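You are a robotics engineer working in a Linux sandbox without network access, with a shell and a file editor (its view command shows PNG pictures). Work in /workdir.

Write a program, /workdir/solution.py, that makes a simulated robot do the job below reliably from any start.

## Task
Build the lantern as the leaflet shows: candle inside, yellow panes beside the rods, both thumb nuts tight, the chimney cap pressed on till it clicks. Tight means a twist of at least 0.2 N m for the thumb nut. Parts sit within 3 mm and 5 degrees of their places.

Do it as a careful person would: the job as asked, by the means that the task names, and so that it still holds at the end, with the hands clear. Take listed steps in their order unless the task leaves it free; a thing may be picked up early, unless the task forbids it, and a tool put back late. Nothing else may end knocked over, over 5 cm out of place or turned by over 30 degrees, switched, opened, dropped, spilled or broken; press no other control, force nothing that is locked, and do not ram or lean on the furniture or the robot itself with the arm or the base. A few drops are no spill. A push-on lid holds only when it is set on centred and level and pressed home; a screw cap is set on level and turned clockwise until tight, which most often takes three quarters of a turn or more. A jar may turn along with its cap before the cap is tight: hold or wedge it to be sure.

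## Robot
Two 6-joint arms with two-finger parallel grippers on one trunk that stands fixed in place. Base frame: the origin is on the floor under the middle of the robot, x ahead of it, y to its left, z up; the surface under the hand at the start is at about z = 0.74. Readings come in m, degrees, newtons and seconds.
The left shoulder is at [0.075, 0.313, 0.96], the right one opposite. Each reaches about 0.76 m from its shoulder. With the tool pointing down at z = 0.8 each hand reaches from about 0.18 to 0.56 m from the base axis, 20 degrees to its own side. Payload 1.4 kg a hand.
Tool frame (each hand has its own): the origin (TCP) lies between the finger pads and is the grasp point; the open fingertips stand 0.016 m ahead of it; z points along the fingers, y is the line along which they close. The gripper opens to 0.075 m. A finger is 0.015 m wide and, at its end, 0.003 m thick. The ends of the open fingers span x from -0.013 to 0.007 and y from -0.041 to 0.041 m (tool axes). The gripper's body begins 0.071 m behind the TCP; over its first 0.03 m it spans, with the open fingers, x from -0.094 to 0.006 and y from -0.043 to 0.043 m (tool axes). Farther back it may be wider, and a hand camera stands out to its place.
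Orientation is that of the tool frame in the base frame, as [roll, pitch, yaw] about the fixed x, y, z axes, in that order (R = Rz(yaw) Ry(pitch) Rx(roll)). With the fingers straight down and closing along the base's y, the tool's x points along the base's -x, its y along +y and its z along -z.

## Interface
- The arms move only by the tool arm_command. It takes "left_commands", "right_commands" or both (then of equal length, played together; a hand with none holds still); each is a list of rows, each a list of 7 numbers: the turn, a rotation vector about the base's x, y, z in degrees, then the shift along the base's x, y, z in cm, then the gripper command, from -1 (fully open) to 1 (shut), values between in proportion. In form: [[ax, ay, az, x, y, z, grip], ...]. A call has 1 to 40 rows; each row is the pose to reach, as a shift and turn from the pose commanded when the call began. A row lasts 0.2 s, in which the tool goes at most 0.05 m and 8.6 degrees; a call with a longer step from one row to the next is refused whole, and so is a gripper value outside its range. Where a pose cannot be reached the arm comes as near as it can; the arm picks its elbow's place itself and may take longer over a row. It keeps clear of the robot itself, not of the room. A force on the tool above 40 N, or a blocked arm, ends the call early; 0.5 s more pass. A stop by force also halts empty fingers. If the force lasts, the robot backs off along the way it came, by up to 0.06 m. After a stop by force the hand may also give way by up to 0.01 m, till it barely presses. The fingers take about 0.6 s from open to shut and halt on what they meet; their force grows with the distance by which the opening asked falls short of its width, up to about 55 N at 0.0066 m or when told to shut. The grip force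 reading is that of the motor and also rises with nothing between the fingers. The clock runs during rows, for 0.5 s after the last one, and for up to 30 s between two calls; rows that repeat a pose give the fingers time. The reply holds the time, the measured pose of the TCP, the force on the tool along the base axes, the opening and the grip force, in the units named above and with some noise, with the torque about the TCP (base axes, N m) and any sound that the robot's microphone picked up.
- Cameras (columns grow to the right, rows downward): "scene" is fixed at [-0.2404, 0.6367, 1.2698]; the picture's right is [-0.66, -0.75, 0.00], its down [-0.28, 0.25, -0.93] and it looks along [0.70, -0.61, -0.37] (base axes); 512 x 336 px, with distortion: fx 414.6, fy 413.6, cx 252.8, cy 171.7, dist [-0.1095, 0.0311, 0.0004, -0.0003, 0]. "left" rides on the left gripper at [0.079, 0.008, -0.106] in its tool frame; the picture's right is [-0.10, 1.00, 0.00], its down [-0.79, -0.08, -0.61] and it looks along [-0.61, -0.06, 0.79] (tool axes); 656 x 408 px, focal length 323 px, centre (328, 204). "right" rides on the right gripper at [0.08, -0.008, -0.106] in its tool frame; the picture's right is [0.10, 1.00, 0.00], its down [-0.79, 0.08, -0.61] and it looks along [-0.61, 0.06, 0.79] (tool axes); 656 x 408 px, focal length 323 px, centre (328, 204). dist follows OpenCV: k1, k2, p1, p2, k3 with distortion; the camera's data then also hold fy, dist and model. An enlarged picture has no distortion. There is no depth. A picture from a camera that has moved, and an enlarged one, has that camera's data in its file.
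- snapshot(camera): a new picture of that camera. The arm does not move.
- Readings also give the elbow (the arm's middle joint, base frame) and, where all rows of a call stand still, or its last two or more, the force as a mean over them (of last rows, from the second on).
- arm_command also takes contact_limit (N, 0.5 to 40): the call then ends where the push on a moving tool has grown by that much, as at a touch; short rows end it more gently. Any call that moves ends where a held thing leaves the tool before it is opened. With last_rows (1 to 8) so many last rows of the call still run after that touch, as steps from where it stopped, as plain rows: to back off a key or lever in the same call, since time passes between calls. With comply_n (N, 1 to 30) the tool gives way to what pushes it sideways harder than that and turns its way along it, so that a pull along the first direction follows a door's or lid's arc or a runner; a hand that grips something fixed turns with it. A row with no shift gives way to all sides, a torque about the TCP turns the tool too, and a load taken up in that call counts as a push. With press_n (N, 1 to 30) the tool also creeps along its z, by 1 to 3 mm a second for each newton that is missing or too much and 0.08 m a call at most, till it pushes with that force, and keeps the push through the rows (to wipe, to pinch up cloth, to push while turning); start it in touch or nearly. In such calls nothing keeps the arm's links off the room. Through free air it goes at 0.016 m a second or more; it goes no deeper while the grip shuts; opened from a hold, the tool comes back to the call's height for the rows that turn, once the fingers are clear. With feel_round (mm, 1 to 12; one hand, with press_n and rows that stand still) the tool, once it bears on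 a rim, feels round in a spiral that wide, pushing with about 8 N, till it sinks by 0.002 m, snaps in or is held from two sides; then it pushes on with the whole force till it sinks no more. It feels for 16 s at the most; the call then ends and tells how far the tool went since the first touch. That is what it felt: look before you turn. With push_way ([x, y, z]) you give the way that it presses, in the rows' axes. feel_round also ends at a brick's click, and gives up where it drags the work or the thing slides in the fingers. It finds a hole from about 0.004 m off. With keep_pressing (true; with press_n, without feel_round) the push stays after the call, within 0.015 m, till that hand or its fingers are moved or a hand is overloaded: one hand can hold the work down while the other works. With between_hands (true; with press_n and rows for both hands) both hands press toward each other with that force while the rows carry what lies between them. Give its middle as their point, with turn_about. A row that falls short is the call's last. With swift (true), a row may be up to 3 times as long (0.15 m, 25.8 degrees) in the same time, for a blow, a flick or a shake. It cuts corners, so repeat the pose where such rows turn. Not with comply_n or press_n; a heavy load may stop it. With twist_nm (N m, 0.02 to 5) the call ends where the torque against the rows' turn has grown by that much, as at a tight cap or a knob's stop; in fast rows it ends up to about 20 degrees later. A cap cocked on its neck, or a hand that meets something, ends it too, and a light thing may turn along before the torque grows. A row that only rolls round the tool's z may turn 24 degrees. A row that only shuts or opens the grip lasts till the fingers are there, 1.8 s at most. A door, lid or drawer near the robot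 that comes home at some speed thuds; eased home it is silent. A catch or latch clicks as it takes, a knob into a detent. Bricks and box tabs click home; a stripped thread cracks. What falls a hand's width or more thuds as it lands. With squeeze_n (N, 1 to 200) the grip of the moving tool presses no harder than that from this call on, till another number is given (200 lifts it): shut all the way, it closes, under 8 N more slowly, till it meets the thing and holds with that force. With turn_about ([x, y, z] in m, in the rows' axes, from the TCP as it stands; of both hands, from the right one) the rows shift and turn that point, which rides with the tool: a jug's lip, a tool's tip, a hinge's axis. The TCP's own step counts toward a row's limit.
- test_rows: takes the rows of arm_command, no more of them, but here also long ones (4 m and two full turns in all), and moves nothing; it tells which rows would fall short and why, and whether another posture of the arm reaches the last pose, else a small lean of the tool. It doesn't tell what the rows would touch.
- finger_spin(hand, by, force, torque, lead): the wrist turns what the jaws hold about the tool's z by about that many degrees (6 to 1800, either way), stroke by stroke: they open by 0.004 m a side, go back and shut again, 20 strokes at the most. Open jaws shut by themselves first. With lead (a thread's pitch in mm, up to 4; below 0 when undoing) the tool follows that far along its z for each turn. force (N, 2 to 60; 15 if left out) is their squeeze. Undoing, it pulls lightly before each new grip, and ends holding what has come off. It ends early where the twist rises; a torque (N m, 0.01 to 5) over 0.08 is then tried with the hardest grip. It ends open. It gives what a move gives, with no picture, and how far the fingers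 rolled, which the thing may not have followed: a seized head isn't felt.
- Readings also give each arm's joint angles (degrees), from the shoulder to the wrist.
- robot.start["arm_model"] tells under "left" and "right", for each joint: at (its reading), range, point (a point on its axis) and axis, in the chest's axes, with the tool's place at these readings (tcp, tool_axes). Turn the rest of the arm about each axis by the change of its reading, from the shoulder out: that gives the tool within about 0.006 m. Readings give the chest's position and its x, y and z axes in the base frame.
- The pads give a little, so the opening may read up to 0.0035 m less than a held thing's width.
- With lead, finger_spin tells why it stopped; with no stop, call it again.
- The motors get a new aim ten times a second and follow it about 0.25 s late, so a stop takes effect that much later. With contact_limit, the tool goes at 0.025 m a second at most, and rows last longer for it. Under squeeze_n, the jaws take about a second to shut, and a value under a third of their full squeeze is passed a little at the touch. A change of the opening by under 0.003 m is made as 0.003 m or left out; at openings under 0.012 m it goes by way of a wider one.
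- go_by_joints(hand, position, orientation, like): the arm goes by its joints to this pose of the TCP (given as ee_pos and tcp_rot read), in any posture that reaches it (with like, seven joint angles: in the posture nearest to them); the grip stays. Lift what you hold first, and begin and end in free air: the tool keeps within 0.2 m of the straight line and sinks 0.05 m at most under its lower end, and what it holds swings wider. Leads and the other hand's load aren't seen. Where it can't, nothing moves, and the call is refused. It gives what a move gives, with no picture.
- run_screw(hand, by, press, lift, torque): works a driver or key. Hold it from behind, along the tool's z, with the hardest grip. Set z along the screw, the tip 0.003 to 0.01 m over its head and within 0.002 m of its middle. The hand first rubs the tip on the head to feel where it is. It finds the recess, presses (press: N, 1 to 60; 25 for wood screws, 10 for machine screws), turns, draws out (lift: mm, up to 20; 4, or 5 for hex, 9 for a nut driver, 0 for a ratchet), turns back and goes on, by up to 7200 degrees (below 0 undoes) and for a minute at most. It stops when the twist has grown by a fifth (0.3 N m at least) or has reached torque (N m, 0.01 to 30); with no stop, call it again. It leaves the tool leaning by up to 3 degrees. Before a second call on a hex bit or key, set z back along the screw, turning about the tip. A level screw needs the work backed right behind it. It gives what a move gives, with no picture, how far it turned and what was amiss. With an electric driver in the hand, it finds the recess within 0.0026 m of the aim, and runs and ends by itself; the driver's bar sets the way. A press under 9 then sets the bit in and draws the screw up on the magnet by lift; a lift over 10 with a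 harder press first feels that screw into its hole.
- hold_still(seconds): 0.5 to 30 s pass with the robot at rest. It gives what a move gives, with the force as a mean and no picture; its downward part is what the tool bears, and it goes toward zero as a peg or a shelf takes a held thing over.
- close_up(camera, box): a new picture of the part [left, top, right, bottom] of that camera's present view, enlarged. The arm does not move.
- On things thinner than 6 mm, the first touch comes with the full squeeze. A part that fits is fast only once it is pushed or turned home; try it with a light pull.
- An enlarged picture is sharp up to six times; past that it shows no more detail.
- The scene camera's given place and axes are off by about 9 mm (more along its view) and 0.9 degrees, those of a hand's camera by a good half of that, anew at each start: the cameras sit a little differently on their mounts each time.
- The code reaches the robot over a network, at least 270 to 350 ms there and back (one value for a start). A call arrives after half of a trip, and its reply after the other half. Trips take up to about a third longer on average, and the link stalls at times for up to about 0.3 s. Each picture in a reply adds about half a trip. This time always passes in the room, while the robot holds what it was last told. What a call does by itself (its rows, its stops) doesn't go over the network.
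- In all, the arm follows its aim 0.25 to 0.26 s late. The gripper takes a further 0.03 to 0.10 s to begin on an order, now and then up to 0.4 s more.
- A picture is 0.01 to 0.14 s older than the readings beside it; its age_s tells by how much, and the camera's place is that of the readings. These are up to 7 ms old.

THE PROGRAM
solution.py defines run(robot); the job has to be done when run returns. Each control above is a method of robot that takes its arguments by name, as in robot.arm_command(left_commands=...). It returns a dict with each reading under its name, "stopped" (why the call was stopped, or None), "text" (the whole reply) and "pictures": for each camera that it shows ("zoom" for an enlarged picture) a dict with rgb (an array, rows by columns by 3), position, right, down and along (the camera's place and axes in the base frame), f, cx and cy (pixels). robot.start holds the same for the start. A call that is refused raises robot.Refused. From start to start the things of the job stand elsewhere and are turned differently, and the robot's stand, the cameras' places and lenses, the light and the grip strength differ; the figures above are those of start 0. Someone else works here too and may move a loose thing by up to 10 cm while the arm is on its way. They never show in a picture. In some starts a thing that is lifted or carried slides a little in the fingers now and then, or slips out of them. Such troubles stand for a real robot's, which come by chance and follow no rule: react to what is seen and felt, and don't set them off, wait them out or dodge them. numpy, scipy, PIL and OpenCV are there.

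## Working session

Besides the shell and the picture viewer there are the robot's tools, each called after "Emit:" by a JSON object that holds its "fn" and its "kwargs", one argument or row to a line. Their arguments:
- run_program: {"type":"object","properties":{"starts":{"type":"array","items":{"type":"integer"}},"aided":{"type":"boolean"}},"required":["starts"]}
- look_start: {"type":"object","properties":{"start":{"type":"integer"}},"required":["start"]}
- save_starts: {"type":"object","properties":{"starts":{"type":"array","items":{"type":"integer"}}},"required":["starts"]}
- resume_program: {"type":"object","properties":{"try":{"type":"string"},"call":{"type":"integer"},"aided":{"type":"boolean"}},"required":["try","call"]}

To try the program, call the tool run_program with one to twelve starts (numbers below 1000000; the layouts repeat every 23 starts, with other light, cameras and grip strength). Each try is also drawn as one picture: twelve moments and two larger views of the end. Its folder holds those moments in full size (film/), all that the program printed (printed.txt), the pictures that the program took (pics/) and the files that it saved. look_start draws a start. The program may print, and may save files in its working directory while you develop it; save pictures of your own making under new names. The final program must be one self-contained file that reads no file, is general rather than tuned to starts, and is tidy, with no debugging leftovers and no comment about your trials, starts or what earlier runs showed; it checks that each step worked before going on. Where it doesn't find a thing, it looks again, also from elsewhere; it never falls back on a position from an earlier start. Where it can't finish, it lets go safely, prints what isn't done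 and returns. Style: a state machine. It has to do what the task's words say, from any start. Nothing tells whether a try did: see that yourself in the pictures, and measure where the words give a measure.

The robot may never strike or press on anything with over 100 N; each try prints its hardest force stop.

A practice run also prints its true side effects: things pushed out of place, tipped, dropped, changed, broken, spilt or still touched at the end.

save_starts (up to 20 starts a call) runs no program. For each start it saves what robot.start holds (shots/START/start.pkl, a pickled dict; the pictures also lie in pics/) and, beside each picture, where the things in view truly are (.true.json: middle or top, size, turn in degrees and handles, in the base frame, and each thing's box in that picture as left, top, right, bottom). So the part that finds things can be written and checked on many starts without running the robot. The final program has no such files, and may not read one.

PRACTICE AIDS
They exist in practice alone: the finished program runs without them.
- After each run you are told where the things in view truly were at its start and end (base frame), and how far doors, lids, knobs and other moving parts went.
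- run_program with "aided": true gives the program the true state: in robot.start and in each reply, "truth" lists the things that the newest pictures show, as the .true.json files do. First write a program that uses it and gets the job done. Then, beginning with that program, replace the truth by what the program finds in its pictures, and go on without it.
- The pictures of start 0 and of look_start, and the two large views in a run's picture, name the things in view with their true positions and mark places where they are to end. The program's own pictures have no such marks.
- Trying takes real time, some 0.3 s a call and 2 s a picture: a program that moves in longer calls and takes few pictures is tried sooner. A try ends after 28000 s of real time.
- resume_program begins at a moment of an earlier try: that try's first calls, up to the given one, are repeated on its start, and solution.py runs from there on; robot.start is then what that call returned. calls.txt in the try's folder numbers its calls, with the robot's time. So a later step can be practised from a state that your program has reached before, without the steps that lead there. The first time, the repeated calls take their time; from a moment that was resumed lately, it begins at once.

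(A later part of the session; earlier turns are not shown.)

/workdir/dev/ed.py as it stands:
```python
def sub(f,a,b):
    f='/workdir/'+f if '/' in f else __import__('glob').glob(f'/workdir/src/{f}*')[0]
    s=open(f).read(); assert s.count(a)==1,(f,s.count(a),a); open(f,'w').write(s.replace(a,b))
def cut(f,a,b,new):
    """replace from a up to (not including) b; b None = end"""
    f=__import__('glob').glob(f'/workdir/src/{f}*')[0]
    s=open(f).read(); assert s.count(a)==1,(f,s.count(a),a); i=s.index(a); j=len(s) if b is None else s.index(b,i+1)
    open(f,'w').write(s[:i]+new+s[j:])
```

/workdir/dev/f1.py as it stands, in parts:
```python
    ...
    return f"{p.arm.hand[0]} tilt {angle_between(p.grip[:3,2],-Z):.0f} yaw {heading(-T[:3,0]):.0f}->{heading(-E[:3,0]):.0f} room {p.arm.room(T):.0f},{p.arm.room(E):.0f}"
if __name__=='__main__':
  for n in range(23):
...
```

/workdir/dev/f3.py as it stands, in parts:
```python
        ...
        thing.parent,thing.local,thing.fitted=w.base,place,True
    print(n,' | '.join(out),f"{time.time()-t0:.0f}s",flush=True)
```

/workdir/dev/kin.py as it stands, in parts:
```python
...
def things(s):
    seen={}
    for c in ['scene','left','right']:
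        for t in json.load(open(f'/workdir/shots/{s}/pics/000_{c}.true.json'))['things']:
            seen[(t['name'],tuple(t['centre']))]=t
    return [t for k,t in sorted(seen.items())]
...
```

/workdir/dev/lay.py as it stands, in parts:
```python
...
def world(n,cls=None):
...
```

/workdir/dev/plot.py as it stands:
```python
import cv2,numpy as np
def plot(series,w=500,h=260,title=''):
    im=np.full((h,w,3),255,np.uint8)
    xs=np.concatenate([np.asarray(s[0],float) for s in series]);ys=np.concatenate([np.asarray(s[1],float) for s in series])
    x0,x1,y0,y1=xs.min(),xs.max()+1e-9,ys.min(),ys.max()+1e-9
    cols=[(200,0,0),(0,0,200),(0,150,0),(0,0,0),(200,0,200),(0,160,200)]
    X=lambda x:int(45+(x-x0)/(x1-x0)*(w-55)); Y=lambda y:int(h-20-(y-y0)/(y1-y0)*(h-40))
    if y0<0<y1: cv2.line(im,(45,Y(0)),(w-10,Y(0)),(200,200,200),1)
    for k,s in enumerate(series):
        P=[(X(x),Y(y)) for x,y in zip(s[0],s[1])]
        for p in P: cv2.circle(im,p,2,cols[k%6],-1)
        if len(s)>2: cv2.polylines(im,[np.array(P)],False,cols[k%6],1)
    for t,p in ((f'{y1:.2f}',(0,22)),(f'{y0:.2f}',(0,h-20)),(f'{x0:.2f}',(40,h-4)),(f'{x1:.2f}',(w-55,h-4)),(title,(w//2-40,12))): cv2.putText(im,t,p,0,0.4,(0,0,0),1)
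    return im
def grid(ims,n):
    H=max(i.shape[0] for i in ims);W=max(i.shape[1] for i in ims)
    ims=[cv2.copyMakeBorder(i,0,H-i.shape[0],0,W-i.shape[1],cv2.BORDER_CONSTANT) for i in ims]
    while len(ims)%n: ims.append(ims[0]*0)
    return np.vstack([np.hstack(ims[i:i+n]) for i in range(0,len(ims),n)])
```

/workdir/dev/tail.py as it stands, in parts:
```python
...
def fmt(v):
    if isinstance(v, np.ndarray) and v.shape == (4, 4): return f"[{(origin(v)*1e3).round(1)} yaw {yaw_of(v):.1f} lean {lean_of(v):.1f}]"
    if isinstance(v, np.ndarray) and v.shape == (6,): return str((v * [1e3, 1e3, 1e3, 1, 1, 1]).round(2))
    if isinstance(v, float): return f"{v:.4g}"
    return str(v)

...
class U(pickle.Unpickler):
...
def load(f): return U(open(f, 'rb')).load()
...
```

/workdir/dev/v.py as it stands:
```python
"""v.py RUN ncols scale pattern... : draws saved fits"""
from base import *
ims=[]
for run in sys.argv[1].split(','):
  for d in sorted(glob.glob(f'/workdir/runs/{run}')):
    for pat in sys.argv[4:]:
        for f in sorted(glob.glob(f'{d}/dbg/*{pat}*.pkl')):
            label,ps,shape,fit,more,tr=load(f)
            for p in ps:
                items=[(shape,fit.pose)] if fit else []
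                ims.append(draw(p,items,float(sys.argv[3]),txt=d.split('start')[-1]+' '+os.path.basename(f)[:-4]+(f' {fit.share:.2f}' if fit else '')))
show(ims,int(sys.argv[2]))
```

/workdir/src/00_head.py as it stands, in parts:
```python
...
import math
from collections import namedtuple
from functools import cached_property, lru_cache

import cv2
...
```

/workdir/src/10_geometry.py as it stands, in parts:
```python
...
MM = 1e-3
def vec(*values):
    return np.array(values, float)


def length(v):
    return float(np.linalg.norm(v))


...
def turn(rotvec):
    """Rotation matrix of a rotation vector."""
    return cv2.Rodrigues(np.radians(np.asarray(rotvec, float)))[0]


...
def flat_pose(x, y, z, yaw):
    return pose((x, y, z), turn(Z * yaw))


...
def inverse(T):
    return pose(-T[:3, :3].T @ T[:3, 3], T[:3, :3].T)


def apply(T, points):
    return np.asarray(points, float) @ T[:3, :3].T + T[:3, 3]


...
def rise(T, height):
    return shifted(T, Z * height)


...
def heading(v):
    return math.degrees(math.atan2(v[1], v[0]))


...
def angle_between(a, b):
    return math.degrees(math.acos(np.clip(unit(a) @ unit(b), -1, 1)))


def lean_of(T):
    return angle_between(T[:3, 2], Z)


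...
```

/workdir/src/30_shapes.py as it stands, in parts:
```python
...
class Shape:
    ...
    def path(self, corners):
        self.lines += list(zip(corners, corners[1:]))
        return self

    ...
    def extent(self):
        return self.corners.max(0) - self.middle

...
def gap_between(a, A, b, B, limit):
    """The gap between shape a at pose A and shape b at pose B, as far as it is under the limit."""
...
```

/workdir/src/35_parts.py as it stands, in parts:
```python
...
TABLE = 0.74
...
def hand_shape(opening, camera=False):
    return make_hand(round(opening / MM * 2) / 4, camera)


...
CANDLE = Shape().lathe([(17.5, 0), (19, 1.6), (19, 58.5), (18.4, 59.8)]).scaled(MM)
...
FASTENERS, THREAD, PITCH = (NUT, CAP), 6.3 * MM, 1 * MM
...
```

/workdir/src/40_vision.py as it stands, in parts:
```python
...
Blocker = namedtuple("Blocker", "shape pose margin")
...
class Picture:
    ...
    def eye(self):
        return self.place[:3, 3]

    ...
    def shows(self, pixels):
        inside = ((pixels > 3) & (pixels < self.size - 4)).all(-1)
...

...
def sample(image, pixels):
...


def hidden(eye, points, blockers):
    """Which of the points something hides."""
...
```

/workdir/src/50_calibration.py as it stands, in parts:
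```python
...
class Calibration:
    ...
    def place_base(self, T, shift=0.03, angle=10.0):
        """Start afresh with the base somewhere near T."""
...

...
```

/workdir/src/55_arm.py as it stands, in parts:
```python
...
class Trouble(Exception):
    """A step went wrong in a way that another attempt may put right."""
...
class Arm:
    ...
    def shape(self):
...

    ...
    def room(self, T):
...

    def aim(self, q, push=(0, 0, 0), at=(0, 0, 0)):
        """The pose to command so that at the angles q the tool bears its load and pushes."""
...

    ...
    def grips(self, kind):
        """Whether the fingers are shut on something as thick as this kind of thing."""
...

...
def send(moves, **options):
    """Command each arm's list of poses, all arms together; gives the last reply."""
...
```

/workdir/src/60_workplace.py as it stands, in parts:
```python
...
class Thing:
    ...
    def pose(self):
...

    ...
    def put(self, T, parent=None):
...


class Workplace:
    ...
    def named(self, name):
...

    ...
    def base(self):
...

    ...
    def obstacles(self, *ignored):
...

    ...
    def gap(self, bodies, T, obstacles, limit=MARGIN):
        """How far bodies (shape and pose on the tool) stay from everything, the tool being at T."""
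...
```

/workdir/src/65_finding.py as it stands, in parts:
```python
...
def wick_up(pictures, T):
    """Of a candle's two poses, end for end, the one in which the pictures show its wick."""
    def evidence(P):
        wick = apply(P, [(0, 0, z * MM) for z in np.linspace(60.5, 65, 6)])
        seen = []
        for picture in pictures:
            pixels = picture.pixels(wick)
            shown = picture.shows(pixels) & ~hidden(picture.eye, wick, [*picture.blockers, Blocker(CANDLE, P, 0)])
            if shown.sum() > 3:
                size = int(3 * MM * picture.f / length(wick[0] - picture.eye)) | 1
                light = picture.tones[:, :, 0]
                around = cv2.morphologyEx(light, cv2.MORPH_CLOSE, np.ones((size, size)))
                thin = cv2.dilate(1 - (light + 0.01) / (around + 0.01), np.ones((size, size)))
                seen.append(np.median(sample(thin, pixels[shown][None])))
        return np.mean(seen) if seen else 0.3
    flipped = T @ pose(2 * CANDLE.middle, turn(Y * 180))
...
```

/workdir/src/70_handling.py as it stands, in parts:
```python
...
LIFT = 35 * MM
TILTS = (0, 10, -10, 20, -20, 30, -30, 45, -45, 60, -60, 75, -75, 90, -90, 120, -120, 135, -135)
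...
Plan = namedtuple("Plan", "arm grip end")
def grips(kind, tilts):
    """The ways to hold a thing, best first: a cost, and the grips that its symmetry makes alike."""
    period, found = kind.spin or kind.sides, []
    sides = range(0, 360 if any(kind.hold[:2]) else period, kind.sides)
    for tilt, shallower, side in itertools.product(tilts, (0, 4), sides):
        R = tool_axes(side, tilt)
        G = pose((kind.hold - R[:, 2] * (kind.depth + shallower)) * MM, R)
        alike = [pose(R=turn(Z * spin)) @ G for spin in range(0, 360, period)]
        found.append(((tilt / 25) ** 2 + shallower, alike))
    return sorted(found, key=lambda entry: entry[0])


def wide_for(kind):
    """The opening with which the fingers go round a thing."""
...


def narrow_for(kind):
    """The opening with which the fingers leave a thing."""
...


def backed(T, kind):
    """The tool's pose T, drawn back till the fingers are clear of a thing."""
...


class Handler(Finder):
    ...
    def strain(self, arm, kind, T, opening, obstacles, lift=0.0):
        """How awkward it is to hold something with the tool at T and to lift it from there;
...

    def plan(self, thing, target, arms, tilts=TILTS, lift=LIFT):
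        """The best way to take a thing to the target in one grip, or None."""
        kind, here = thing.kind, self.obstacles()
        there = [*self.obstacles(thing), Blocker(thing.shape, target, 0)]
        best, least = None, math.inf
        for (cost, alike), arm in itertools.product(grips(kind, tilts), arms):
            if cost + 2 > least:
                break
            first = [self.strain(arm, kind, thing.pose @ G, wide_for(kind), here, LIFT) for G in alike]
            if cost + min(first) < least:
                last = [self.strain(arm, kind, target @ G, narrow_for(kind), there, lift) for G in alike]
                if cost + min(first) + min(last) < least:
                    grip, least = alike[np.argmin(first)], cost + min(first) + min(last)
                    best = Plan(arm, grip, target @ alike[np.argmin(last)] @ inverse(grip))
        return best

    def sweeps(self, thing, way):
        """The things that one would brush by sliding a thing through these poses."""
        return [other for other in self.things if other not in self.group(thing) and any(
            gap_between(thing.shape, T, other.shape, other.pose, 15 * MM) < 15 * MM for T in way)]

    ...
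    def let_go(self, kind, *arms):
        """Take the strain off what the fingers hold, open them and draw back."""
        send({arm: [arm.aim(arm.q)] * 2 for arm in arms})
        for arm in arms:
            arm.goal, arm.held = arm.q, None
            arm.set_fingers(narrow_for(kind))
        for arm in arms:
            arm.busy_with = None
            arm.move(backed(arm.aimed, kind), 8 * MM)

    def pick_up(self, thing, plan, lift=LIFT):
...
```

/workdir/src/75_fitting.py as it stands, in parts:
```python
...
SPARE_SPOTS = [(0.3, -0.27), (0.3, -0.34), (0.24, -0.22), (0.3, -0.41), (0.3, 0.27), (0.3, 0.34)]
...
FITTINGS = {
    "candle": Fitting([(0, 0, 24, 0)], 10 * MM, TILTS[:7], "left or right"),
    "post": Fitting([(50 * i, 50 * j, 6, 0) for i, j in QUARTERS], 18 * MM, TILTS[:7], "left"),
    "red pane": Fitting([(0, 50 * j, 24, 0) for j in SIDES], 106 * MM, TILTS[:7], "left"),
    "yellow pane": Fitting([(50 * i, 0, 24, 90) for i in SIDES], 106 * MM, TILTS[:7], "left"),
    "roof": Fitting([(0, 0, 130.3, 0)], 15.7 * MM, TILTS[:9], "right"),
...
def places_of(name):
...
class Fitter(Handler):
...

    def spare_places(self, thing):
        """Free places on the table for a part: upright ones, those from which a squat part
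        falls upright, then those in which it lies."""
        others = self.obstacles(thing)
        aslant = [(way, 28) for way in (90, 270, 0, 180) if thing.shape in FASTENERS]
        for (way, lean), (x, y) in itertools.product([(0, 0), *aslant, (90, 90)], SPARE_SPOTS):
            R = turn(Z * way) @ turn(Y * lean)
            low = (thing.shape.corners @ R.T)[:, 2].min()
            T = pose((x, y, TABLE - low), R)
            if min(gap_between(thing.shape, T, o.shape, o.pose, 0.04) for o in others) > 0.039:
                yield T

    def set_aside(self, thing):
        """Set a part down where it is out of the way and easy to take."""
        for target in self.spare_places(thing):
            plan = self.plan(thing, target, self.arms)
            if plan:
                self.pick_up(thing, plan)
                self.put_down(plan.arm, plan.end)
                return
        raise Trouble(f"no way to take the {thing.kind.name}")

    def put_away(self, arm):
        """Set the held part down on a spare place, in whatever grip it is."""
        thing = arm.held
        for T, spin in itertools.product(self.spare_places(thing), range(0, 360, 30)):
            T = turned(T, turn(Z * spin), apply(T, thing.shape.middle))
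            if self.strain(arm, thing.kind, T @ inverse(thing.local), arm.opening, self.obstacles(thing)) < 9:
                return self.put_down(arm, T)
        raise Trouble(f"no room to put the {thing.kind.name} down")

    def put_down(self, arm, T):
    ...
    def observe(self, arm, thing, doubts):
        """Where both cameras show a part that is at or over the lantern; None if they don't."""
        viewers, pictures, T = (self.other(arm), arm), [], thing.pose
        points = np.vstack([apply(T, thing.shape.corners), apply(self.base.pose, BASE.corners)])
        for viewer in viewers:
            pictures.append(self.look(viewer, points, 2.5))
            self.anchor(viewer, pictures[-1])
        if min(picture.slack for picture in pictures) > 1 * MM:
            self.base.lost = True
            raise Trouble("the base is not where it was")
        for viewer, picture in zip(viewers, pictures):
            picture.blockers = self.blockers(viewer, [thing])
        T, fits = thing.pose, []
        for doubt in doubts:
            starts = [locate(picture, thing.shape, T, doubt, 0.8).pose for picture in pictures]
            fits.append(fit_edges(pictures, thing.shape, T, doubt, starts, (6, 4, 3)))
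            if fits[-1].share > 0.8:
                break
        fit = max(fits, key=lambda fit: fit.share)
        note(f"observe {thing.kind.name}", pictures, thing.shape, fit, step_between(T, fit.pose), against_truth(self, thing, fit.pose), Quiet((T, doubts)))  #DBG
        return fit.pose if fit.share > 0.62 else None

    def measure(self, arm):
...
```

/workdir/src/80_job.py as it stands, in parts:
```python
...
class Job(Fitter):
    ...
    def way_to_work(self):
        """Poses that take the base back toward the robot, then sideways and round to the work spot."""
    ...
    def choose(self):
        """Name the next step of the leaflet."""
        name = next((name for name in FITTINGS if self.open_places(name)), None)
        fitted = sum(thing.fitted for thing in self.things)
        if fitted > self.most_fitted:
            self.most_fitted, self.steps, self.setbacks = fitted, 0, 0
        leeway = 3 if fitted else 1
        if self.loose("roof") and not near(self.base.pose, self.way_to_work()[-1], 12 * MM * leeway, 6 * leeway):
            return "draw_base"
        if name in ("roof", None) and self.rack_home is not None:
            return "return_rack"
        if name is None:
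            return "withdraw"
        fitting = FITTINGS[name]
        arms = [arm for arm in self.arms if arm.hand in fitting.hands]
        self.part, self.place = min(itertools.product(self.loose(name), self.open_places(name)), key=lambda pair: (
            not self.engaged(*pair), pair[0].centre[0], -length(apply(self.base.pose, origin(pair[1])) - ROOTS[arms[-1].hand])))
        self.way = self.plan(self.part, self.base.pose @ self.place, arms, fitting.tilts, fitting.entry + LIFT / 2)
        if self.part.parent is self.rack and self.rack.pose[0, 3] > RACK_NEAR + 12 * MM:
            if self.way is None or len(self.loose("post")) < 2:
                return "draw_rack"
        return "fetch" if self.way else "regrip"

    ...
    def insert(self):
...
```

Emit:
{"fn": "run_program", "kwargs": {
  "starts": [7,24],
  "aided": true
}}

```text
start 7: the program ran to its end; ended at 918 s after 264 calls; force stops 0; side effects: none; picture: runs/029_start7/film.png
truly, at the start (base frame, m): lantern base middle [0.485, 0.052, 0.813], turned -76.0 degrees; grooved post middle [0.617, 0.247, 0.812], turned -86.0 degrees; grooved post middle [0.571, 0.244, 0.812], turned -86.0 degrees; grooved post middle [0.525, 0.241, 0.812], turned -86.0 degrees; grooved post middle [0.479, 0.238, 0.812], turned -86.0 degrees; red glass pane middle [0.608, 0.353, 0.802], turned -86.0 degrees; red glass pane middle [0.562, 0.35, 0.802], turned -86.0 degrees; yellow glass pane middle [0.519, 0.347, 0.802], turned -86.0 degrees; yellow glass pane middle [0.474, 0.344, 0.802], turned -86.0 degrees; pillar candle middle [0.584, -0.063, 0.759], turned 3.0 degrees; lantern roof middle [0.638, -0.214, 0.781], turned 4.0 degrees; thumb nut middle [0.411, -0.189, 0.747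], turned 102.0 degrees; thumb nut middle [0.48, -0.237, 0.757], turned 89.0 degrees; chimney cap middle [0.457, -0.327, 0.759], turned -173.0 degrees; square parts board middle [0.555, -0.212, 0.745], turned -91.0 degrees; teal t-shirt middle [0.503, 0.589, 0.772], its own corners (two of the hem, then the upper outer ends) [[0.424, 0.585, 0.741], [0.496, 0.593, 0.741], [0.552, 0.491, 0.741], [0.448, 0.666, 0.741]], the middle of its top edge [0.587, 0.567, 0.745], 20% lying open
truly, at the end (base frame, m): lantern base middle [0.279, -0.022, 0.813], turned -74.0 degrees; grooved post middle [0.617, 0.247, 0.812], turned -86.0 degrees; grooved post middle [0.571, 0.244, 0.812], turned -86.0 degrees; grooved post middle [0.525, 0.241, 0.812], turned -86.0 degrees; grooved post middle [0.479, 0.238, 0.812], turned -86.0 degrees; red glass pane middle [0.608, 0.353, 0.802], turned -86.0 degrees; red glass pane middle [0.562, 0.35, 0.802], turned -86.0 degrees; yellow glass pane middle [0.519, 0.347, 0.802], turned -86.0 degrees; yellow glass pane middle [0.474, 0.344, 0.802], turned -86.0 degrees; pillar candle middle [0.294, -0.244, 0.759], turned -179.0 degrees; lantern roof middle [0.638, -0.214, 0.781], turned 4.0 degrees; thumb nut middle [0.411, -0.189, 0.747], turned 102.0 degrees; thumb nut middle [0.48, -0.237, 0.757], turned 89.0 degrees; chimney cap middle [0.457, -0.327, 0.759], turned -173.0 degrees; pane stand middle [0.543, 0.308, 0.757], turned -86.0 degrees; striped cloth middle [0.477, -0.515, 0.761], its own corners [[0.583, -0.501, 0.753], [0.55, -0.593, 0.741], [0.472, -0.566, 0.788], [0.414, -0.419, 0.741]], 25% lying open

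start 24: the program ran to its end; ended at 389 s after 164 calls; force stops 0; side effects: none; picture: runs/029_start24/film.png
truly, at the start (base frame, m): lantern base middle [0.475, 0.079, 0.813], turned -76.0 degrees; grooved post middle [0.577, 0.245, 0.812], turned -98.0 degrees; grooved post middle [0.532, 0.252, 0.812], turned -98.0 degrees; grooved post middle [0.486, 0.258, 0.812], turned -98.0 degrees; grooved post middle [0.44, 0.265, 0.812], turned -98.0 degrees; red glass pane middle [0.591, 0.35, 0.802], turned -98.0 degrees; red glass pane middle [0.545, 0.357, 0.802], turned -98.0 degrees; yellow glass pane middle [0.503, 0.363, 0.802], turned -98.0 degrees; yellow glass pane middle [0.457, 0.369, 0.802], turned -98.0 degrees; pillar candle middle [0.4, -0.108, 0.77], turned -123.0 degrees; lantern roof middle [0.632, -0.312, 0.781], turned -157.0 degrees; thumb nut middle [0.503, -0.175, 0.757], turned 30.0 degrees; thumb nut middle [0.491, -0.256, 0.757], turned 92.0 degrees; chimney cap middle [0.446, -0.319, 0.758], turned 8.0 degrees; teal t-shirt middle [0.503, 0.589, 0.772], its own corners (two of the hem, then the upper outer ends) [[0.424, 0.585, 0.741], [0.496, 0.593, 0.741], [0.552, 0.491, 0.741], [0.448, 0.666, 0.741]], the middle of its top edge [0.587, 0.567, 0.745], 20% lying open; square parts board middle [0.565, -0.227, 0.745], turned -88.0 degrees
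truly, at the end (base frame, m): lantern base middle [0.276, -0.017, 0.813], turned -77.0 degrees; grooved post middle [0.577, 0.245, 0.812], turned -98.0 degrees; grooved post middle [0.532, 0.252, 0.812], turned -98.0 degrees; grooved post middle [0.486, 0.258, 0.812], turned -98.0 degrees; grooved post middle [0.44, 0.265, 0.812], turned -98.0 degrees; red glass pane middle [0.591, 0.35, 0.802], turned -98.0 degrees; red glass pane middle [0.545, 0.357, 0.802], turned -98.0 degrees; yellow glass pane middle [0.503, 0.363, 0.802], turned -98.0 degrees; yellow glass pane middle [0.457, 0.369, 0.802], turned -98.0 degrees; pillar candle middle [0.275, -0.018, 0.794], turned -110.0 degrees; lantern roof middle [0.276, -0.017, 0.901], turned -77.0 degrees; thumb nut middle [0.503, -0.175, 0.757], turned 30.0 degrees; thumb nut middle [0.491, -0.256, 0.757], turned 92.0 degrees; chimney cap middle [0.276, -0.017, 0.936], turned 145.0 degrees; pane stand middle [0.518, 0.32, 0.757], turned -98.0 degrees; striped cloth middle [0.477, -0.515, 0.761], its own corners [[0.583, -0.501, 0.753], [0.55, -0.593, 0.741], [0.472, -0.566, 0.788], [0.414, -0.419, 0.741]], 25% lying open
```

```bash
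cd /workdir; W=170 ./s 029_start24 'fetch cap' | grep -v 'poised\|n 0 '; W=170 ./s 029_start7 'find' | grep -v 'poised\|n 0 ' | head -70
```

```text
## /workdir/runs/029_start24
108 t252 ===== fetch cap
110 t263 refresh cap share 0.33 n 136 [[469.6 -320.5 752. ] yaw -178.6 lean 25.2] [-9.96 0.3 1.15 -0.14 0.34 -0.01]
110 t263 TROUBLE fetch the cap is not where it was
110 t263 ===== recover 
110 t263 ===== find 
116 t275 identify cap share 0.91 n 211 [[421.1 -235.9 739.7] yaw -0.0 lean 0.2] [(0.94, 'cap', 0), (0.83, 'cap', 180), (0.65, 'cap', 13), (0.65, 'cap', 46), (0.64, 'cap',
116 t275 found cap [[421.1 -235.9 739.7] yaw -0.0 lean 0.2]
116 t275 ===== fetch cap
118 t283 refresh cap share 0.97 n 137 [[420.8 -234.9 740.1] yaw -0.0 lean 0.3] [-0.3 0.99 0.39 -0.07 -0.1 0.01]
121 t291 shut 0.03 [-0.1 0.16 -0.08 -0.07 -0.08 0.05]
126 t307 observe cap share 1.00 n 72 [[286.8 -17.7 948.5] yaw 133.1 lean 0.2] [-0.07 0.3 -0.25 0.12 -0.18 -0. ] vs truth [1.1 0.4 0.5] tilt 0 
129 t317 lowered [0.94 -0.78 7.94] [-0.0, -0.44, -1.26, 1.48, -0.42, 0.13]
131 t317 observe cap share 0.97 n 71 [[284.3 -18.4 932.8] yaw 133.6 lean 1.2] [0.84 0.69 0.29 -0.17 -1.25 0. ] vs truth [0.6 0.1 0.8] tilt 2 
136 t332 lowered [-0.20 0.80 1.90] [0.07, -0.15, -0.36, 0.27, 0.02, -0.12]
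138 t332 observe cap share 0.98 n 73 [[284.3 -16.1 926. ] yaw 133.4 lean 1.0] [0.39 -0.36 -0.16 0.01 -0.64 -0. ] vs truth [0.5 0.4 -0. ] tilt 1 
138 t332 ===== press 
143 t343 press 3 [-1.15 0.46 -2.37 ] [-0.7, -0.4, 1.4] 25.9
144 t345 press 6 [-1.44 1.02 -3.49] [1.3, 3.8, 7.9] 26.2
145 t346 press 9 [-1.03 0.33 -4.06] [-2.5, -1.2, 7.1] 26.4
146 t348 press 12 [-1.62 0.80 -4.78] [1.4, 1.9, 11.6] 26.4
147 t349 press 15 [-2.00 1.39 -5.50] [0.2, 1.1, 14.9] 26.9
148 t351 press 18 [-1.9 0.97 -6.19] [0.1, 1.3, 19.1] 26.9
149 t352 press 21 [-1.97 1.34 -7.60] snap [0.1, 1.9, 20.6] 27.4
150 t354 TROUBLE press stopped in row 3 (right hand): the held thing left the tool; the commanded pose is now the measured one
150 t354 ===== recover 
153 t359 ===== find 
159 t379 ===== find 
163 t384 seen_at cap share 0.95 n 280 [[284. -16.2 924.6] yaw -76.6 lean 0.4] [-0.25 0.47 0.63 0.34 0.29 -0. ] 0.81
163 t384 ===== withdraw 
164 t389 END
## /workdir/runs/029_start7
23 t55 ===== find 
25 t57 large rack share 0.90 n 701 [[548.8 311.9 737.5] yaw 3.9 lean 0.4]
26 t57 redness [0.15, 0.3, 1.13, 1.51] [np.float64(-0.06), np.float64(-0.02), np.float64(0.02), np.float64(0.06)]
28 t71 large roof share 0.93 n 204 [[646.7 -211.6 749.9] yaw 4.1 lean 0.2]
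29 t71 large board share 0.97 n 98 [[565.3 -210. 738.4] yaw -1.2 lean 0.2]
34 t82 identify cap share 0.97 n 248 [[464.2 -320. 749.9] yaw -86.4 lean 33.0] [(0.97, 'cap', 33), (0.67, 'cap', 24), (0.65, 'cap', 33), (0.57, 'cap', 90), (0.54, 'cap', 
34 t82 found cap [[464.2 -320. 749.9] yaw -92.5 lean 33.0]
38 t96 identify candle share 0.89 n 351 [[588.2 -29.1 759.3] yaw 11.5 lean 90.8] [(0.89, 'candle', 91), (0.38, 'candle', 70), (0.37, 'candle', 73), (0.27, 'candle', 1), (
38 t96 wick 0.20 0.3 [[588.2 -29.1 759.3] yaw 11.5 lean 90.8]
38 t96 found candle [[592. -88.8 758.5] yaw 93.7 lean 89.2]
38 t96 ===== draw_base 
40 t123 refresh candle share 0.80 n 214 [[592.3 -90.3 759.7] yaw -3.1 lean 90.1] [-1.25 -0.19 -1.46 0.83 0.83 -0.53]
43 t131 shut 0.03 [0.28 2.03 -2.09 -0.34 0.18 0.16]
49 t147 ===== draw_base 
57 t179 shut 0.01 [-0.51 -0.02 -0.38 -0.09 0.06 0.2 ]
60 t186 shut 0.01 [-0.82 -0.14 0.2 0.13 -0.14 0.01]
75 t214 ===== regrip candle
77 t237 refresh candle share 0.95 n 217 [[296.9 -269.7 759. ] yaw 179.8 lean 90.0] [1.72 2.96 1.06 0.26 -0.12 0.08]
80 t245 shut 0.03 [0.5 -0.09 0.13 0.01 0.04 -0.1 ]
81 t248 TROUBLE regrip stopped in row 5 (right hand): the held thing left the tool; the commanded pose is now the measured one
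81 t248 ===== recover 
84 t253 ===== find 
90 t268 identify candle share 0.03 n 390 [[705.2 667.8 741. ] yaw -0.0 lean 0.2] [(0.06, 'candle', 0), (0.03, 'candle', 70), (0.01, 'candle', 91), (0.0, 'candle', 70), (0
96 t280 identify candle share 0.40 n 347 [[721.8 -22.6 759.2] yaw 3.0 lean 90.4] [(0.4, 'candle', 90), (0.36, 'candle', 71), (0.36, 'candle', 90), (0.3, 'candle', 70), (0
102 t298 identify candle share 0.42 n 380 [[571.6 -491.7 755.7] yaw -124.4 lean 69.0] [(0.42, 'candle', 69), (0.39, 'candle', 90), (0.38, 'candle', 69), (0.36, 'candle', 
108 t314 identify candle share 0.98 n 360 [[298.7 -264.8 759.2] yaw 174.5 lean 89.9] [(0.98, 'candle', 90), (0.83, 'candle', 92), (0.4, 'candle', 73), (0.37, 'candle', 70
108 t314 wick 0.3 0.15 [[298.7 -264.8 759.2] yaw 174.5 lean 89.9]
108 t314 found candle [[298.7 -264.8 759.2] yaw 88.8 lean 89.9]
108 t314 ===== regrip candle
110 t341 refresh candle share 0.96 n 218 [[297.8 -265.1 759. ] yaw -151.8 lean 90.0] [0.25 0.9 -0.35 -0.09 0.13 0.06]
113 t348 shut 0.03 [-0.09 -0.46 -0.11 0.02 -0.1 -0.03]
119 t361 ===== regrip candle
121 t383 refresh candle share 0.97 n 219 [[300.9 -272.6 758.8] yaw -25.0 lean 90.0] [0.19 -0.86 -2.83 0.66 0.03 -0.07]
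124 t391 shut 0.03 [0.4 -0.11 -0.14 0.05 0.01 0.12]
130 t403 ===== regrip candle
132 t425 refresh candle share 0.98 n 219 [[299. -273. 758.8] yaw -117.3 lean 90.1] [0.24 -0.19 -3.01 -0.12 0.06 0.03]
135 t434 shut 0.03 [-0.48 0.5 0.79 -0.06 0.07 -0.1 ]
141 t446 ===== regrip candle
143 t467 refresh candle share 0.98 n 219 [[300.4 -272. 758.8] yaw -113.4 lean 90.1] [0.21 -1.06 -2.45 -0.06 0.05 0.02]
146 t476 shut 0.03 [-0.35 -0.3 0.04 0.04 -0.02 0.04]
152 t488 ===== regrip candle
154 t510 refresh candle share 0.98 n 219 [[300.3 -272.6 758.9] yaw -69.6 lean 90.1] [0.09 -1.21 -2.34 -0.06 0.06 -0.02]
157 t518 shut 0.03 [-0.21 -0.12 0.34 -0.01 0.07 -0.06]
163 t530 ===== regrip candle
165 t552 refresh candle share 0.98 n 219 [[300.5 -272.3 758.9] yaw -100.5 lean 90.1] [0.12 -0.88 -2.76 -0.26 0.06 0.01]
168 t560 shut 0.03 [-0.09 -0.28 -0.68 0.02 -0.04 0.04]
174 t571 ===== regrip candle
176 t593 refresh candle share 0.96 n 219 [[302.6 -272.7 759. ] yaw -26.1 lean 90.0] [0.03 -3.64 -2.58 0.22 0.05 -0.1 ]
179 t602 shut 0.03 [0.14 -0.88 -0.58 0. 0.07 0.05]
185 t614 ===== regrip candle
187 t636 refresh candle share 0.98 n 219 [[301.2 -273. 758.9] yaw -50.7 lean 90.1] [0.09 -1.17 -2.8 0.47 0.05 -0.05]
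190 t644 shut 0.03 [0.2 -0.1 0.04 -0.13 -0.03 0.01]
196 t656 ===== regrip candle
198 t677 refresh candle share 0.98 n 219 [[299.1 -272.5 758.8] yaw -141.5 lean 90.0] [0.18 0.96 -2.21 -0.12 0.04 0.05]
201 t686 shut 0.03 [-0.15 0.35 0.15 -0.13 -0.01 0.1 ]
207 t698 ===== regrip candle
209 t720 refresh candle share 0.97 n 219 [[309.1 -271.4 758.7] yaw -6.9 lean 90.0] [0.25 -9.48 -1.98 -0.35 0.04 -0.28]
212 t728 shut 0.03 [-0.1 -0.24 -0.53 0.1 0.07 0.02]
218 t740 ===== regrip candle
220 t761 refresh candle share 0.97 n 219 [[301.1 -271.9 759.2] yaw -76.0 lean 90.1] [-0.24 -1.61 -2.02 -0.13 0.06 -0.02]
223 t769 shut 0.03 [-0.22 -0.53 0.01 0.09 -0.14 -0.09]
229 t781 ===== regrip candle
231 t803 refresh candle share 0.97 n 219 [[300.6 -273.6 759. ] yaw -57.9 lean 90.1] [0.01 -1.04 -3.2 0.17 0.06 -0.04]
234 t812 shut 0.03 [-0.2 -0.32 -0.06 0.07 -0.14 -0.09]
240 t824 ===== regrip candle
242 t845 refresh candle share 0.98 n 219 [[300.1 -272.9 759.1] yaw -64.7 lean 90.1] [-0.08 -1.04 -2.36 0.04 0.05 -0.02]
245 t853 shut 0.03 [0.11 -0.22 -0.39 -0.11 0.07 -0.06]
251 t866 ===== regrip candle
253 t887 refresh candle share 0.98 n 219 [[299.7 -273.9 758.9] yaw -53.9 lean 90.1] [0.1 -0.56 -3.85 0.54 0.07 -0.05]
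```

```bash
cd /workdir/dev && cat > x5.py <<'E'
from base import *
w=load('/workdir/runs/029_start7/ck/119.pkl'); th=w.part; k=th.kind; print(fmt(th.pose),th.pose[:3,2])
ups=list(w.spare_places(th)); print([fmt(T) for T in ups])
for arm in [w.right]:
    for cost,alike in grips(k,(30,45,-45,60,-60,75,90)):
        t=round(angle_between(alike[0][:3,2],-Z)*np.sign(alike[0][0,2]))
        def why(T,op,obs): return (round(min(arm.room(P) for P in (T,backed(T,k),rise(T,LIFT)))), round(w.gap([(hand_shape(op,True),np.eye(4))],T,obs,.03)*1e3))
        a=max((why(th.pose@G,wide_for(k),w.obstacles()) for G in alike),key=lambda r:min(r[0]/3,r[1]/1.5))
        b=[max((why(U@G,narrow_for(k),w.obstacles(th)+[Blocker(th.shape,U,0)]) for G in alike),key=lambda r:min(r[0]/3,r[1]/1.5)) for U in ups[:3]]
        print(t,round(cost,1),a,b)
E
python3 x5.py 2>&1 | sed 's/np.float64//g'; cd ..; python3 dev/v.py 029_start7 4 0.5 038_identify 108_identify
```

```text
[[ 300.1 -269.8  759. ] yaw 90.0 lean 90.0] [0. 1. 0.]
['[[ 300. -270.  740.] yaw 0.0 lean 0.0]', '[[ 300. -340.  740.] yaw 0.0 lean 0.0]', '[[ 240. -220.  740.] yaw 0.0 lean 0.0]', '[[ 300. -410.  740.] yaw 0.0 lean 0.0]', '[[300. 270. 740.] yaw 0.0 lean 0.0]', '[[300. 340. 740.] yaw 0.0 lean 0.0]', '[[ 300. -270.  759.] yaw 90.0 lean 90.0]', '[[ 300. -340.  759.] yaw 90.0 lean 90.0]', '[[ 300. -410.  759.] yaw 90.0 lean 90.0]', '[[300. 270. 759.] yaw 90.0 lean 90.0]', '[[300. 340. 759.] yaw 90.0 lean 90.0]']
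30 1.4 (9, -29) [(6, 6), (8, 6), (0, 6)]
45 3.2 (31, -20) [(1, 6), (3, 6), (-7, 6)]
-45 3.2 (-14, -9) [(19, 6), (12, 6), (19, 6)]
30 5.4 (8, -26) [(7, 6), (8, 6), (0, 6)]
60 5.8 (11, -7) [(-9, 1), (-6, -4), (-15, 0)]
-60 5.8 (5, -12) [(-11, -7), (-11, -7), (-5, -7)]
45 7.2 (30, -20) [(1, 6), (3, 6), (-7, 6)]
-45 7.2 (-4, -8) [(20, 6), (19, 6), (20, 6)]
75 9.0 (19, 7) [(-24, -39), (-26, -39), (-37, -39)]
60 9.8 (10, -7) [(-8, -4), (-6, -4), (-14, 0)]
-60 9.8 (5, -10) [(-5, -5), (-4, -5), (-6, -5)]
90 13.0 (11, 9) [(-66, -74), (-58, -74), (-60, -74)]
75 13.0 (19, 5) [(-26, -38), (-37, -38), (-38, -38)]
90 17.0 (11, 11) [(-59, -74), (-59, -74), (-60, -74)]
```

View /workdir/tmp/a.png

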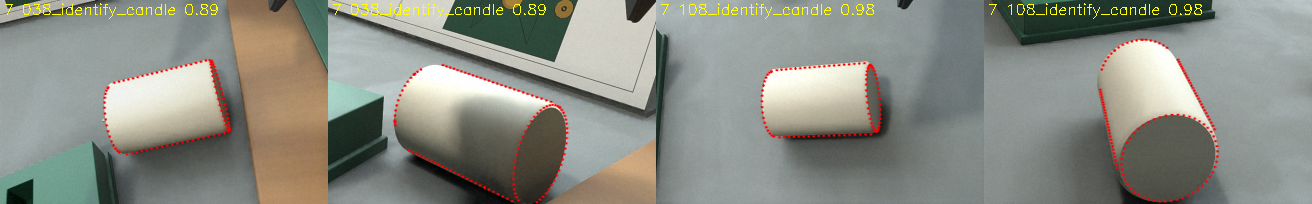

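```bash
cd /workdir/dev && cat > x6.py <<'E'
from base import *
def evidence(picture,P):
    wick = apply(P, [(0, 0, z * MM) for z in np.linspace(60.5, 65, 6)])
    pixels = picture.pixels(wick)
    shown = picture.shows(pixels) & ~hidden(picture.eye, wick, [*picture.blockers, Blocker(CANDLE, P, 0)])
    if shown.sum() > 3:
        size = int(3 * MM * picture.f / length(wick[0] - picture.eye)) | 1
        light = picture.tones[:, :, 0]
        around = cv2.morphologyEx(light, cv2.MORPH_CLOSE, np.ones((size, size)))
        thin = cv2.dilate(1 - (light + 0.01) / (around + 0.01), np.ones((size, size)))
        return round(float(np.median(sample(thin, pixels[shown][None]))),2)
for f in sorted(glob.glob('/workdir/runs/02[2-9]*/dbg/*_candle.pkl'))[:60]:
    try: l,ps,shape,fit,more,tr=load(f)
    except Exception as e: continue
    if fit and fit.share>.76 and not ('029_start7' in f and int(f.split('/')[-1][:3])>150):
        T=fit.pose; F=T @ pose(2 * CANDLE.middle, turn(Y * 180))
        print(f[14:-11].replace('/dbg',''),round(lean_of(T)),[(evidence(p,T),evidence(p,F)) for p in ps])
E
python3 x6.py; grep -n 'def tones' -A14 ../src/40*
```

```text
023_start0/051_identify 0 [(0.81, None), (0.81, None)]
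023_start0/053_refresh 1 [(0.79, None)]
023_start2/047_identify 1 [(0.72, None), (0.83, None)]
023_start2/081_refresh 0 [(0.75, None)]
023_start2/090_observe 1 [(None, None), (0.64, None)]
023_start2/099_observe 0 [(None, None), (0.75, None)]
024_start0/046_identify 0 [(0.83, None), (0.78, None)]
024_start0/077_refresh 1 [(0.72, None)]
024_start0/085_observe 2 [(None, None), (0.67, None)]
024_start0/090_observe 1 [(None, None), (0.59, None)]
024_start0/095_observe 0 [(None, None), (0.77, None)]
024_start2/048_identify 1 [(0.73, None), (0.82, None)]
024_start2/078_refresh 1 [(0.77, None)]
024_start2/086_observe 1 [(None, None), (0.67, None)]
024_start2/092_observe 0 [(None, None), (0.69, None)]
024_start2/097_observe 0 [(None, None), (0.7, None)]
029_start24/038_identify 1 [(0.83, None), (0.8, None)]
029_start24/066_refresh 1 [(0.84, None)]
029_start24/074_observe 0 [(None, None), (0.72, None)]
029_start24/079_observe 0 [(None, None), (0.69, None)]
029_start24/084_observe 0 [(0.59, None), (0.85, None)]
029_start7/038_identify 91 [(0.3, None), (0.12, None)]
029_start7/040_refresh 90 [(0.38, None)]
029_start7/077_refresh 90 [(None, 0.21)]
029_start7/108_identify 90 [(None, 0.18), (None, 0.13)]
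029_start7/110_refresh 90 [(None, 0.29)]
029_start7/121_refresh 90 [(None, 0.22)]
029_start7/132_refresh 90 [(None, 0.17)]
029_start7/143_refresh 90 [(None, 0.14)]
```

```bash
cd /workdir && grep -n '' runs/029_start7/replies.txt | sed -n '78,81p' | sed -E "s/\| left_[^|]*//g; s/right_//g" | cut -c1-420; grep -h 'left the tool' runs/027_start0/replies.txt | head -1 | sed -E "s/\| left_[^|]*//g; s/right_//g" | cut -c1-520;  grep -B5 -m1 'left the tool' runs/027_start0/replies.txt | head -5 | sed -E "s/\| left_[^|]*//g; s/right_//g" | cut -c1-300; grep -l 'left the tool' runs/0*/replies.txt; grep -h 'heard' runs/02[3-9]*/replies.txt | sed -E 's/.*heard/heard/' | sort | uniq -c
```

```text
78:#78 arm_command {'commands': 16} t: 242.0 | ee_pos: [0.2885, -0.2261, 0.7641] | tcp_rot: [-178.4, 1.0, -91.7] | force: [-1.5, -0.9, 0.7] | moment: [0.0, -0.02, -0.04] | opening: 0.0597 | gripper_force: 0.1 | joint angles: [27.2, 18.5, 0.0, 139.8, 19.8, 89.9, -61.1]
79:#79 arm_command {'commands': 1, 'squeeze_n': 25} t: 243.6 | ee_pos: [0.2885, -0.2257, 0.7641] | tcp_rot: [-178.3, 1.0, -91.6] | force: [-2.8, -1.7, 1.1] | moment: [-0.01, -0.03, 0.02] | opening: 0.0371 | gripper_force: 24.2 | joint angles: [27.3, 18.5, 0.0, 139.7, 19.9, 90.0, -61.1]
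80:#80 arm_command {'commands': 2} t: 244.8 | ee_pos: [0.2886, -0.2259, 0.7641] | tcp_rot: [-178.3, 1.0, -91.7] | force: [-1.4, -0.3, 0.2] | mean force: [-1.17, -0.65, 0.19] | moment: [0.0, -0.05, 0.03] | opening: 0.0371 | gripper_force: 24.1 | joint angles: [27.2, 18.5, 0.0, 139.7, 19.8, 89.9, -61.1]
81:#81 arm_command {'commands': 5} t: 247.7 | ee_pos: [0.2905, -0.2262, 0.8013] | tcp_rot: [-177.7, 1.1, -92.1] | force: [-1.0, -0.3, 2.4] | moment: [0.06, 0.02, 0.07] | opening: 0.0 | gripper_force: 0.0 | joint angles: [27.0, 10.9, 0.0, 137.5, 29.1, 90.1, -60.9] | stopped in row 5 (right hand): the held thing left the tool; the commanded pose is now the measured one
#78 arm_command {'commands': 19} t: 183.5 | ee_pos: [0.5378, -0.1273, 0.8948] | tcp_rot: [176.9, 22.8, 173.5] | force: [-1.7, -0.5, -0.3] | moment: [0.01, -0.05, 0.02] | opening: 0.0 | gripper_force: 38.6 | joint angles: [20.2, 44.0, 0.0, 63.4, 50.7, 97.2, 24.7] | stopped in row 5 (right hand): the held thing left the tool; the commanded pose is now the measured one
#73 arm_command {'commands': 16} t: 172.1 | ee_pos: [0.6012, -0.2401, 0.8038] | tcp_rot: [179.4, 23.6, 175.6] | force: [-1.4, 0.9, 0.2] | moment: [-0.03, 0.01, -0.03] | opening: 0.0517 | gripper_force: 0.1 | joint angles: [6.6, 57.9, 0.0, 59.4, 39.4, 93.8, 10.2]
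#74 arm_command {'commands': 1, 'squeeze_n': 200} t: 173.7 | ee_pos: [0.6012, -0.2397, 0.8039] | tcp_rot: [179.3, 23.7, 175.5] | force: [-4.7, -0.7, -0.3] | moment: [0.08, -0.14, -0.02] | opening: 0.0292 | gripper_force: 54.9 | joint angles: [6.7, 57.8, 0.0, 59.5, 39.3, 93.7, 10.2]
#75 arm_command {'commands': 2} t: 174.9 | ee_pos: [0.6013, -0.2397, 0.8039] | tcp_rot: [179.3, 23.7, 175.5] | force: [-4.6, -0.4, 0.0] | mean force: [-4.77, -0.52, 0.05] | moment: [0.06, -0.14, 0.02] | opening: 0.0292 | gripper_force: 55.2 | joint angles: [6.7, 57.8, 0.0, 59.5, 39.3, 93.7, 10.2]
#76 arm_command {'commands': 6} t: 176.9 | ee_pos: [0.597, -0.2406, 0.8334] | tcp_rot: [179.4, 22.8, 175.6] | force: [-13.5, -1.2, -5.2] | moment: [0.02, -0.14, -0.01] | opening: 0.0292 | gripper_force: 55.0 | joint angles: [6.6, 55.9, 0.0, 56.1, 45.5, 93.7, 10.2]
#77 arm_command {'left_commands': 7} t: 179.5 | ee_pos: [0.5978, -0.2406, 0.8344] | tcp_rot: [179.4, 23.0, 175.5] | force: [-1.5, -0.7, -3.9] | moment: [0.01, -0.05, 0.01] | opening: 0.0292 | gripper_force: 54.6 | joint angles: [6.6, 55.8, 0.0, 56.0, 45.5, 93.7, 10.2]
runs/016_start0/replies.txt
runs/017_start0/replies.txt
runs/026_start0/replies.txt
runs/027_start0/replies.txt
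runs/027_start2/replies.txt
runs/029_start24/replies.txt
runs/029_start7/replies.txt
      1 heard: pop
      3 heard: snap
```

```bash
cd /workdir
python3 - <<'E'
import sys; sys.path.insert(0,'dev')
from ed import *
sub('00','from collections import namedtuple\n','from collections import namedtuple\nfrom contextlib import suppress\n')
sub('70','''        send({arm: [arm.aim(arm.q)] * 2 for arm in arms})
        for arm in arms:
            arm.goal''','''        with suppress(Trouble):
            send({arm: [arm.aim(arm.q)] * 2 for arm in arms})
        for arm in arms:
            arm.goal''')
sub('70','''    for tilt, shallower, side in itertools.product(tilts, (0, 4), sides):''','''    for tilt, shallower, side in itertools.product(tilts, range(0, 14 - kind.depth, 4)[:3], sides):''')
cut('70','    def plan(self','    def sweeps','''    def plan(self, thing, targets, arms, tilts=TILTS, lift=LIFT):
        """The best way to take a thing in one grip to the first target that allows it, or None."""
        kind, here, best, least = thing.kind, self.obstacles(), None, math.inf
        ways = list(itertools.product(grips(kind, tilts), arms))

        @lru_cache(maxsize=None)
        def taking(way):
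            (_, alike), arm = ways[way]
            return [self.strain(arm, kind, thing.pose @ G, wide_for(kind), here, LIFT) for G in alike]

        for target in targets:
            there = [*self.obstacles(thing), Blocker(thing.shape, target, 0)]
            for way, ((cost, alike), arm) in enumerate(ways):
                if cost + 2 < least and cost + min(taking(way)) < least:
                    first = taking(way)
                    last = [self.strain(arm, kind, target @ G, narrow_for(kind), there, lift) for G in alike]
                    if cost + min(first) + min(last) < least:
                        grip, least = alike[np.argmin(first)], cost + min(first) + min(last)
                        best = Plan(arm, grip, target @ alike[np.argmin(last)] @ inverse(grip))
            if best:
                break
        return best

''')
cut('75','    def spare_places','    def put_away','''    def spare_places(self, thing):
        """Free places on the table for a part: upright ones, those from which a squat part
        falls upright, then those in which it lies with its top away from the lantern."""
        others, stances = self.obstacles(thing), [(0, 0), (0, 90)]
        if thing.shape in FASTENERS:
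            stances[1:1] = [(way, 28) for way in (0, 180, 90, -90)]
        for (way, lean), (x, y) in itertools.product(stances, SPARE_SPOTS):
            R = turn(Z * (way + math.copysign(90, y))) @ turn(Y * lean)
            low = (thing.shape.corners @ R.T)[:, 2].min()
            T = pose((x, y, TABLE - low), R)
            if min(gap_between(thing.shape, T, o.shape, o.pose, 0.04) for o in others) > 0.039:
                yield T

    def set_aside(self, thing):
        """Set a part down where it is out of the way and easy to take."""
        plan = self.plan(thing, self.spare_places(thing), self.arms)
        if plan is None:
            raise Trouble(f"no way to take the {thing.kind.name}")
        self.pick_up(thing, plan)
        self.put_down(plan.arm, plan.end)

''')
sub('80','self.plan(self.part, self.base.pose @ self.place, arms','self.plan(self.part, [self.base.pose @ self.place], arms')
sub('65','return np.mean(seen) if seen else 0.3','return np.mean(seen) if seen else 0.46')
sub('75','''        return fit.pose if fit.share > 0.62 else None
''','''        if fit.share < 0.62:
            return None
        return wick_up(pictures, fit.pose) if thing.shape is CANDLE and not arm.held else fit.pose
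''')
E
cd dev; cat > f5.py <<'E'
from lay import *
def desc(w,p,thing):
    T=thing.pose@p.grip; E=p.end@p.grip; tl=lambda T:lean_of(T@pose(R=turn(X*180)))
    return f"{p.arm.hand[0]} t{tl(T):.0f}/{tl(E):.0f} d{(apply(inverse(p.grip),vec(*thing.kind.hold)*MM)[2]*1e3):.0f}"
def chainplan(w,thing,place,tilts=None,arms=None):
    f=FITTINGS[thing.kind.name]; s=''; t0=time.time()
    for k in range(4):
        p=w.plan(thing,[w.base.pose@place],arms or [a for a in w.arms if a.hand in f.hands],tilts or f.tilts,f.entry+LIFT/2)
        if p: s+=desc(w,p,thing); break
        p=w.plan(thing,w.spare_places(thing),w.arms)
        if not p: s+='NONE'; break
        s+=f"[{desc(w,p,thing)} l{lean_of(p.end):.0f} y{p.end[1,3]:.2f}] "; thing.put(p.end if lean_of(p.end)>45 else flat_pose(*p.end[:2,3],TABLE,0))
    return s+f' {time.time()-t0:.0f}s'
if __name__=='__main__':
  rng=np.random.default_rng(int(sys.argv[2]))
  for i in range(int(sys.argv[3])):
    n=int(rng.integers(23)); w=world(n,Job); w.things.pop(0); w.calibration.place_base(w.way_to_work()[-1])
    name=sys.argv[1]; th=w.named(name)[0]
    for o in w.things:
        if o.kind.name=='candle' and name!='candle': o.parent,o.local=w.base,places_of('candle')[0]
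    while 1:
        R=turn(Z*rng.uniform(0,360))@turn(Y*90); c=vec(rng.uniform(.25,.55),rng.uniform(-.3,.0) if name!='post' else rng.uniform(0,.3),TABLE+th.shape.extent[0])
        T=pose(c-R@th.shape.middle,R)
        if min(gap_between(th.shape,T,o.shape,o.pose,.01) for o in w.obstacles(th))>.005: break
    th.put(T); print(n,c.round(2),round(heading(T[:3,2])),chainplan(w,th,places_of(name)[int(rng.integers(len(places_of(name))))],TILTS[:11] if name=='post' else None,w.arms),flush=True)
E
(timeout 500 python3 f5.py candle 0 14 > ../tmp/f3a.txt 2>&1 & timeout 500 python3 f5.py post 0 14 > ../tmp/f3b.txt 2>&1; wait); cat ../tmp/f3a.txt ../tmp/f3b.txt
```

```text
19 [ 0.26 -0.3   0.76] 97 [l t45/45 d6 l0 y0.27] l t0/0 d6 7s
14 [ 0.52 -0.12  0.76] -67 [r t33/60 d10 l0 y0.27] l t0/0 d6 7s
22 [ 0.53 -0.06  0.76] -164 [r t47/45 d10 l0 y-0.27] r t0/0 d6 5s
16 [ 0.43 -0.18  0.76] -127 [r t45/45 d6 l0 y-0.27] r t0/0 d6 3s
10 [ 0.46 -0.1   0.76] -7 [r t0/0 d6 l90 y-0.27] [r t45/45 d6 l0 y-0.27] r t0/0 d6 7s
22 [ 0.37 -0.26  0.76] -112 [r t45/45 d6 l0 y-0.27] r t0/0 d6 3s
13 [ 0.34 -0.15  0.76] -171 [r t15/15 d6 l90 y-0.27] [r t45/45 d6 l0 y-0.27] r t0/0 d6 8s
16 [ 0.53 -0.19  0.76] -40 [r t0/0 d6 l90 y-0.27] [r t45/45 d6 l0 y-0.27] r t0/0 d6 7s
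15 [ 0.43 -0.2   0.76] 116 [r t47/45 d10 l0 y-0.27] r t0/0 d6 4s
13 [ 0.35 -0.25  0.76] 21 [r t15/15 d6 l90 y-0.27] [r t45/45 d6 l0 y-0.27] r t0/0 d6 7s
19 [ 0.32 -0.28  0.76] -73 [r t45/45 d6 l0 y-0.27] r t0/0 d6 4s
10 [ 0.31 -0.27  0.76] 146 [r t0/0 d6 l90 y-0.27] [r t45/45 d6 l0 y-0.27] r t0/0 d6 9s
14 [ 0.36 -0.27  0.76] -21 [r t33/60 d10 l0 y0.27] l t0/0 d6 5s
13 [ 0.4  -0.17  0.76] -16 [r t15/15 d6 l90 y-0.27] [r t45/45 d6 l0 y-0.27] r t0/0 d6 8s
19 [0.41 0.28 0.75] -97 [l t15/75 d13 l0 y-0.34] r t0/0 d5 2s
6 [0.51 0.01 0.75] 1 NONE 1s
17 [0.51 0.16 0.75] 63 [l t15/75 d13 l0 y-0.34] r t0/0 d5 1s
1 [0.29 0.22 0.75] 140 [l t30/30 d13 l90 y0.27] [l t30/60 d13 l0 y-0.34] r t10/10 d5 2s
19 [0.4  0.27 0.75] 112 [l t30/60 d13 l0 y-0.34] r t0/0 d5 1s
1 [0.42 0.1  0.75] 129 [l t0/0 d13 l90 y0.27] l t30/60 d13 1s
16 [0.37 0.27 0.75] 122 [l t15/75 d13 l0 y-0.34] r t0/0 d5 1s
6 [0.28 0.25 0.75] -136 [l t30/30 d13 l90 y0.27] [l t30/60 d13 l0 y-0.34] r t0/0 d5 2s
9 [0.51 0.02 0.75] 86 NONE 1s
15 [0.39 0.24 0.75] 54 [l t30/30 d13 l90 y0.27] l t30/60 d13 1s
16 [0.42 0.09 0.75] 33 [l t15/75 d13 l0 y-0.34] r t0/0 d5 1s
20 [0.53 0.11 0.75] 72 NONE 1s
14 [0.25 0.26 0.75] -12 [l t15/75 d13 l0 y-0.34] r t0/0 d5 1s
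1 [0.29 0.29 0.75] -15 [l t15/75 d13 l0 y-0.34] r t0/0 d5 1s
```

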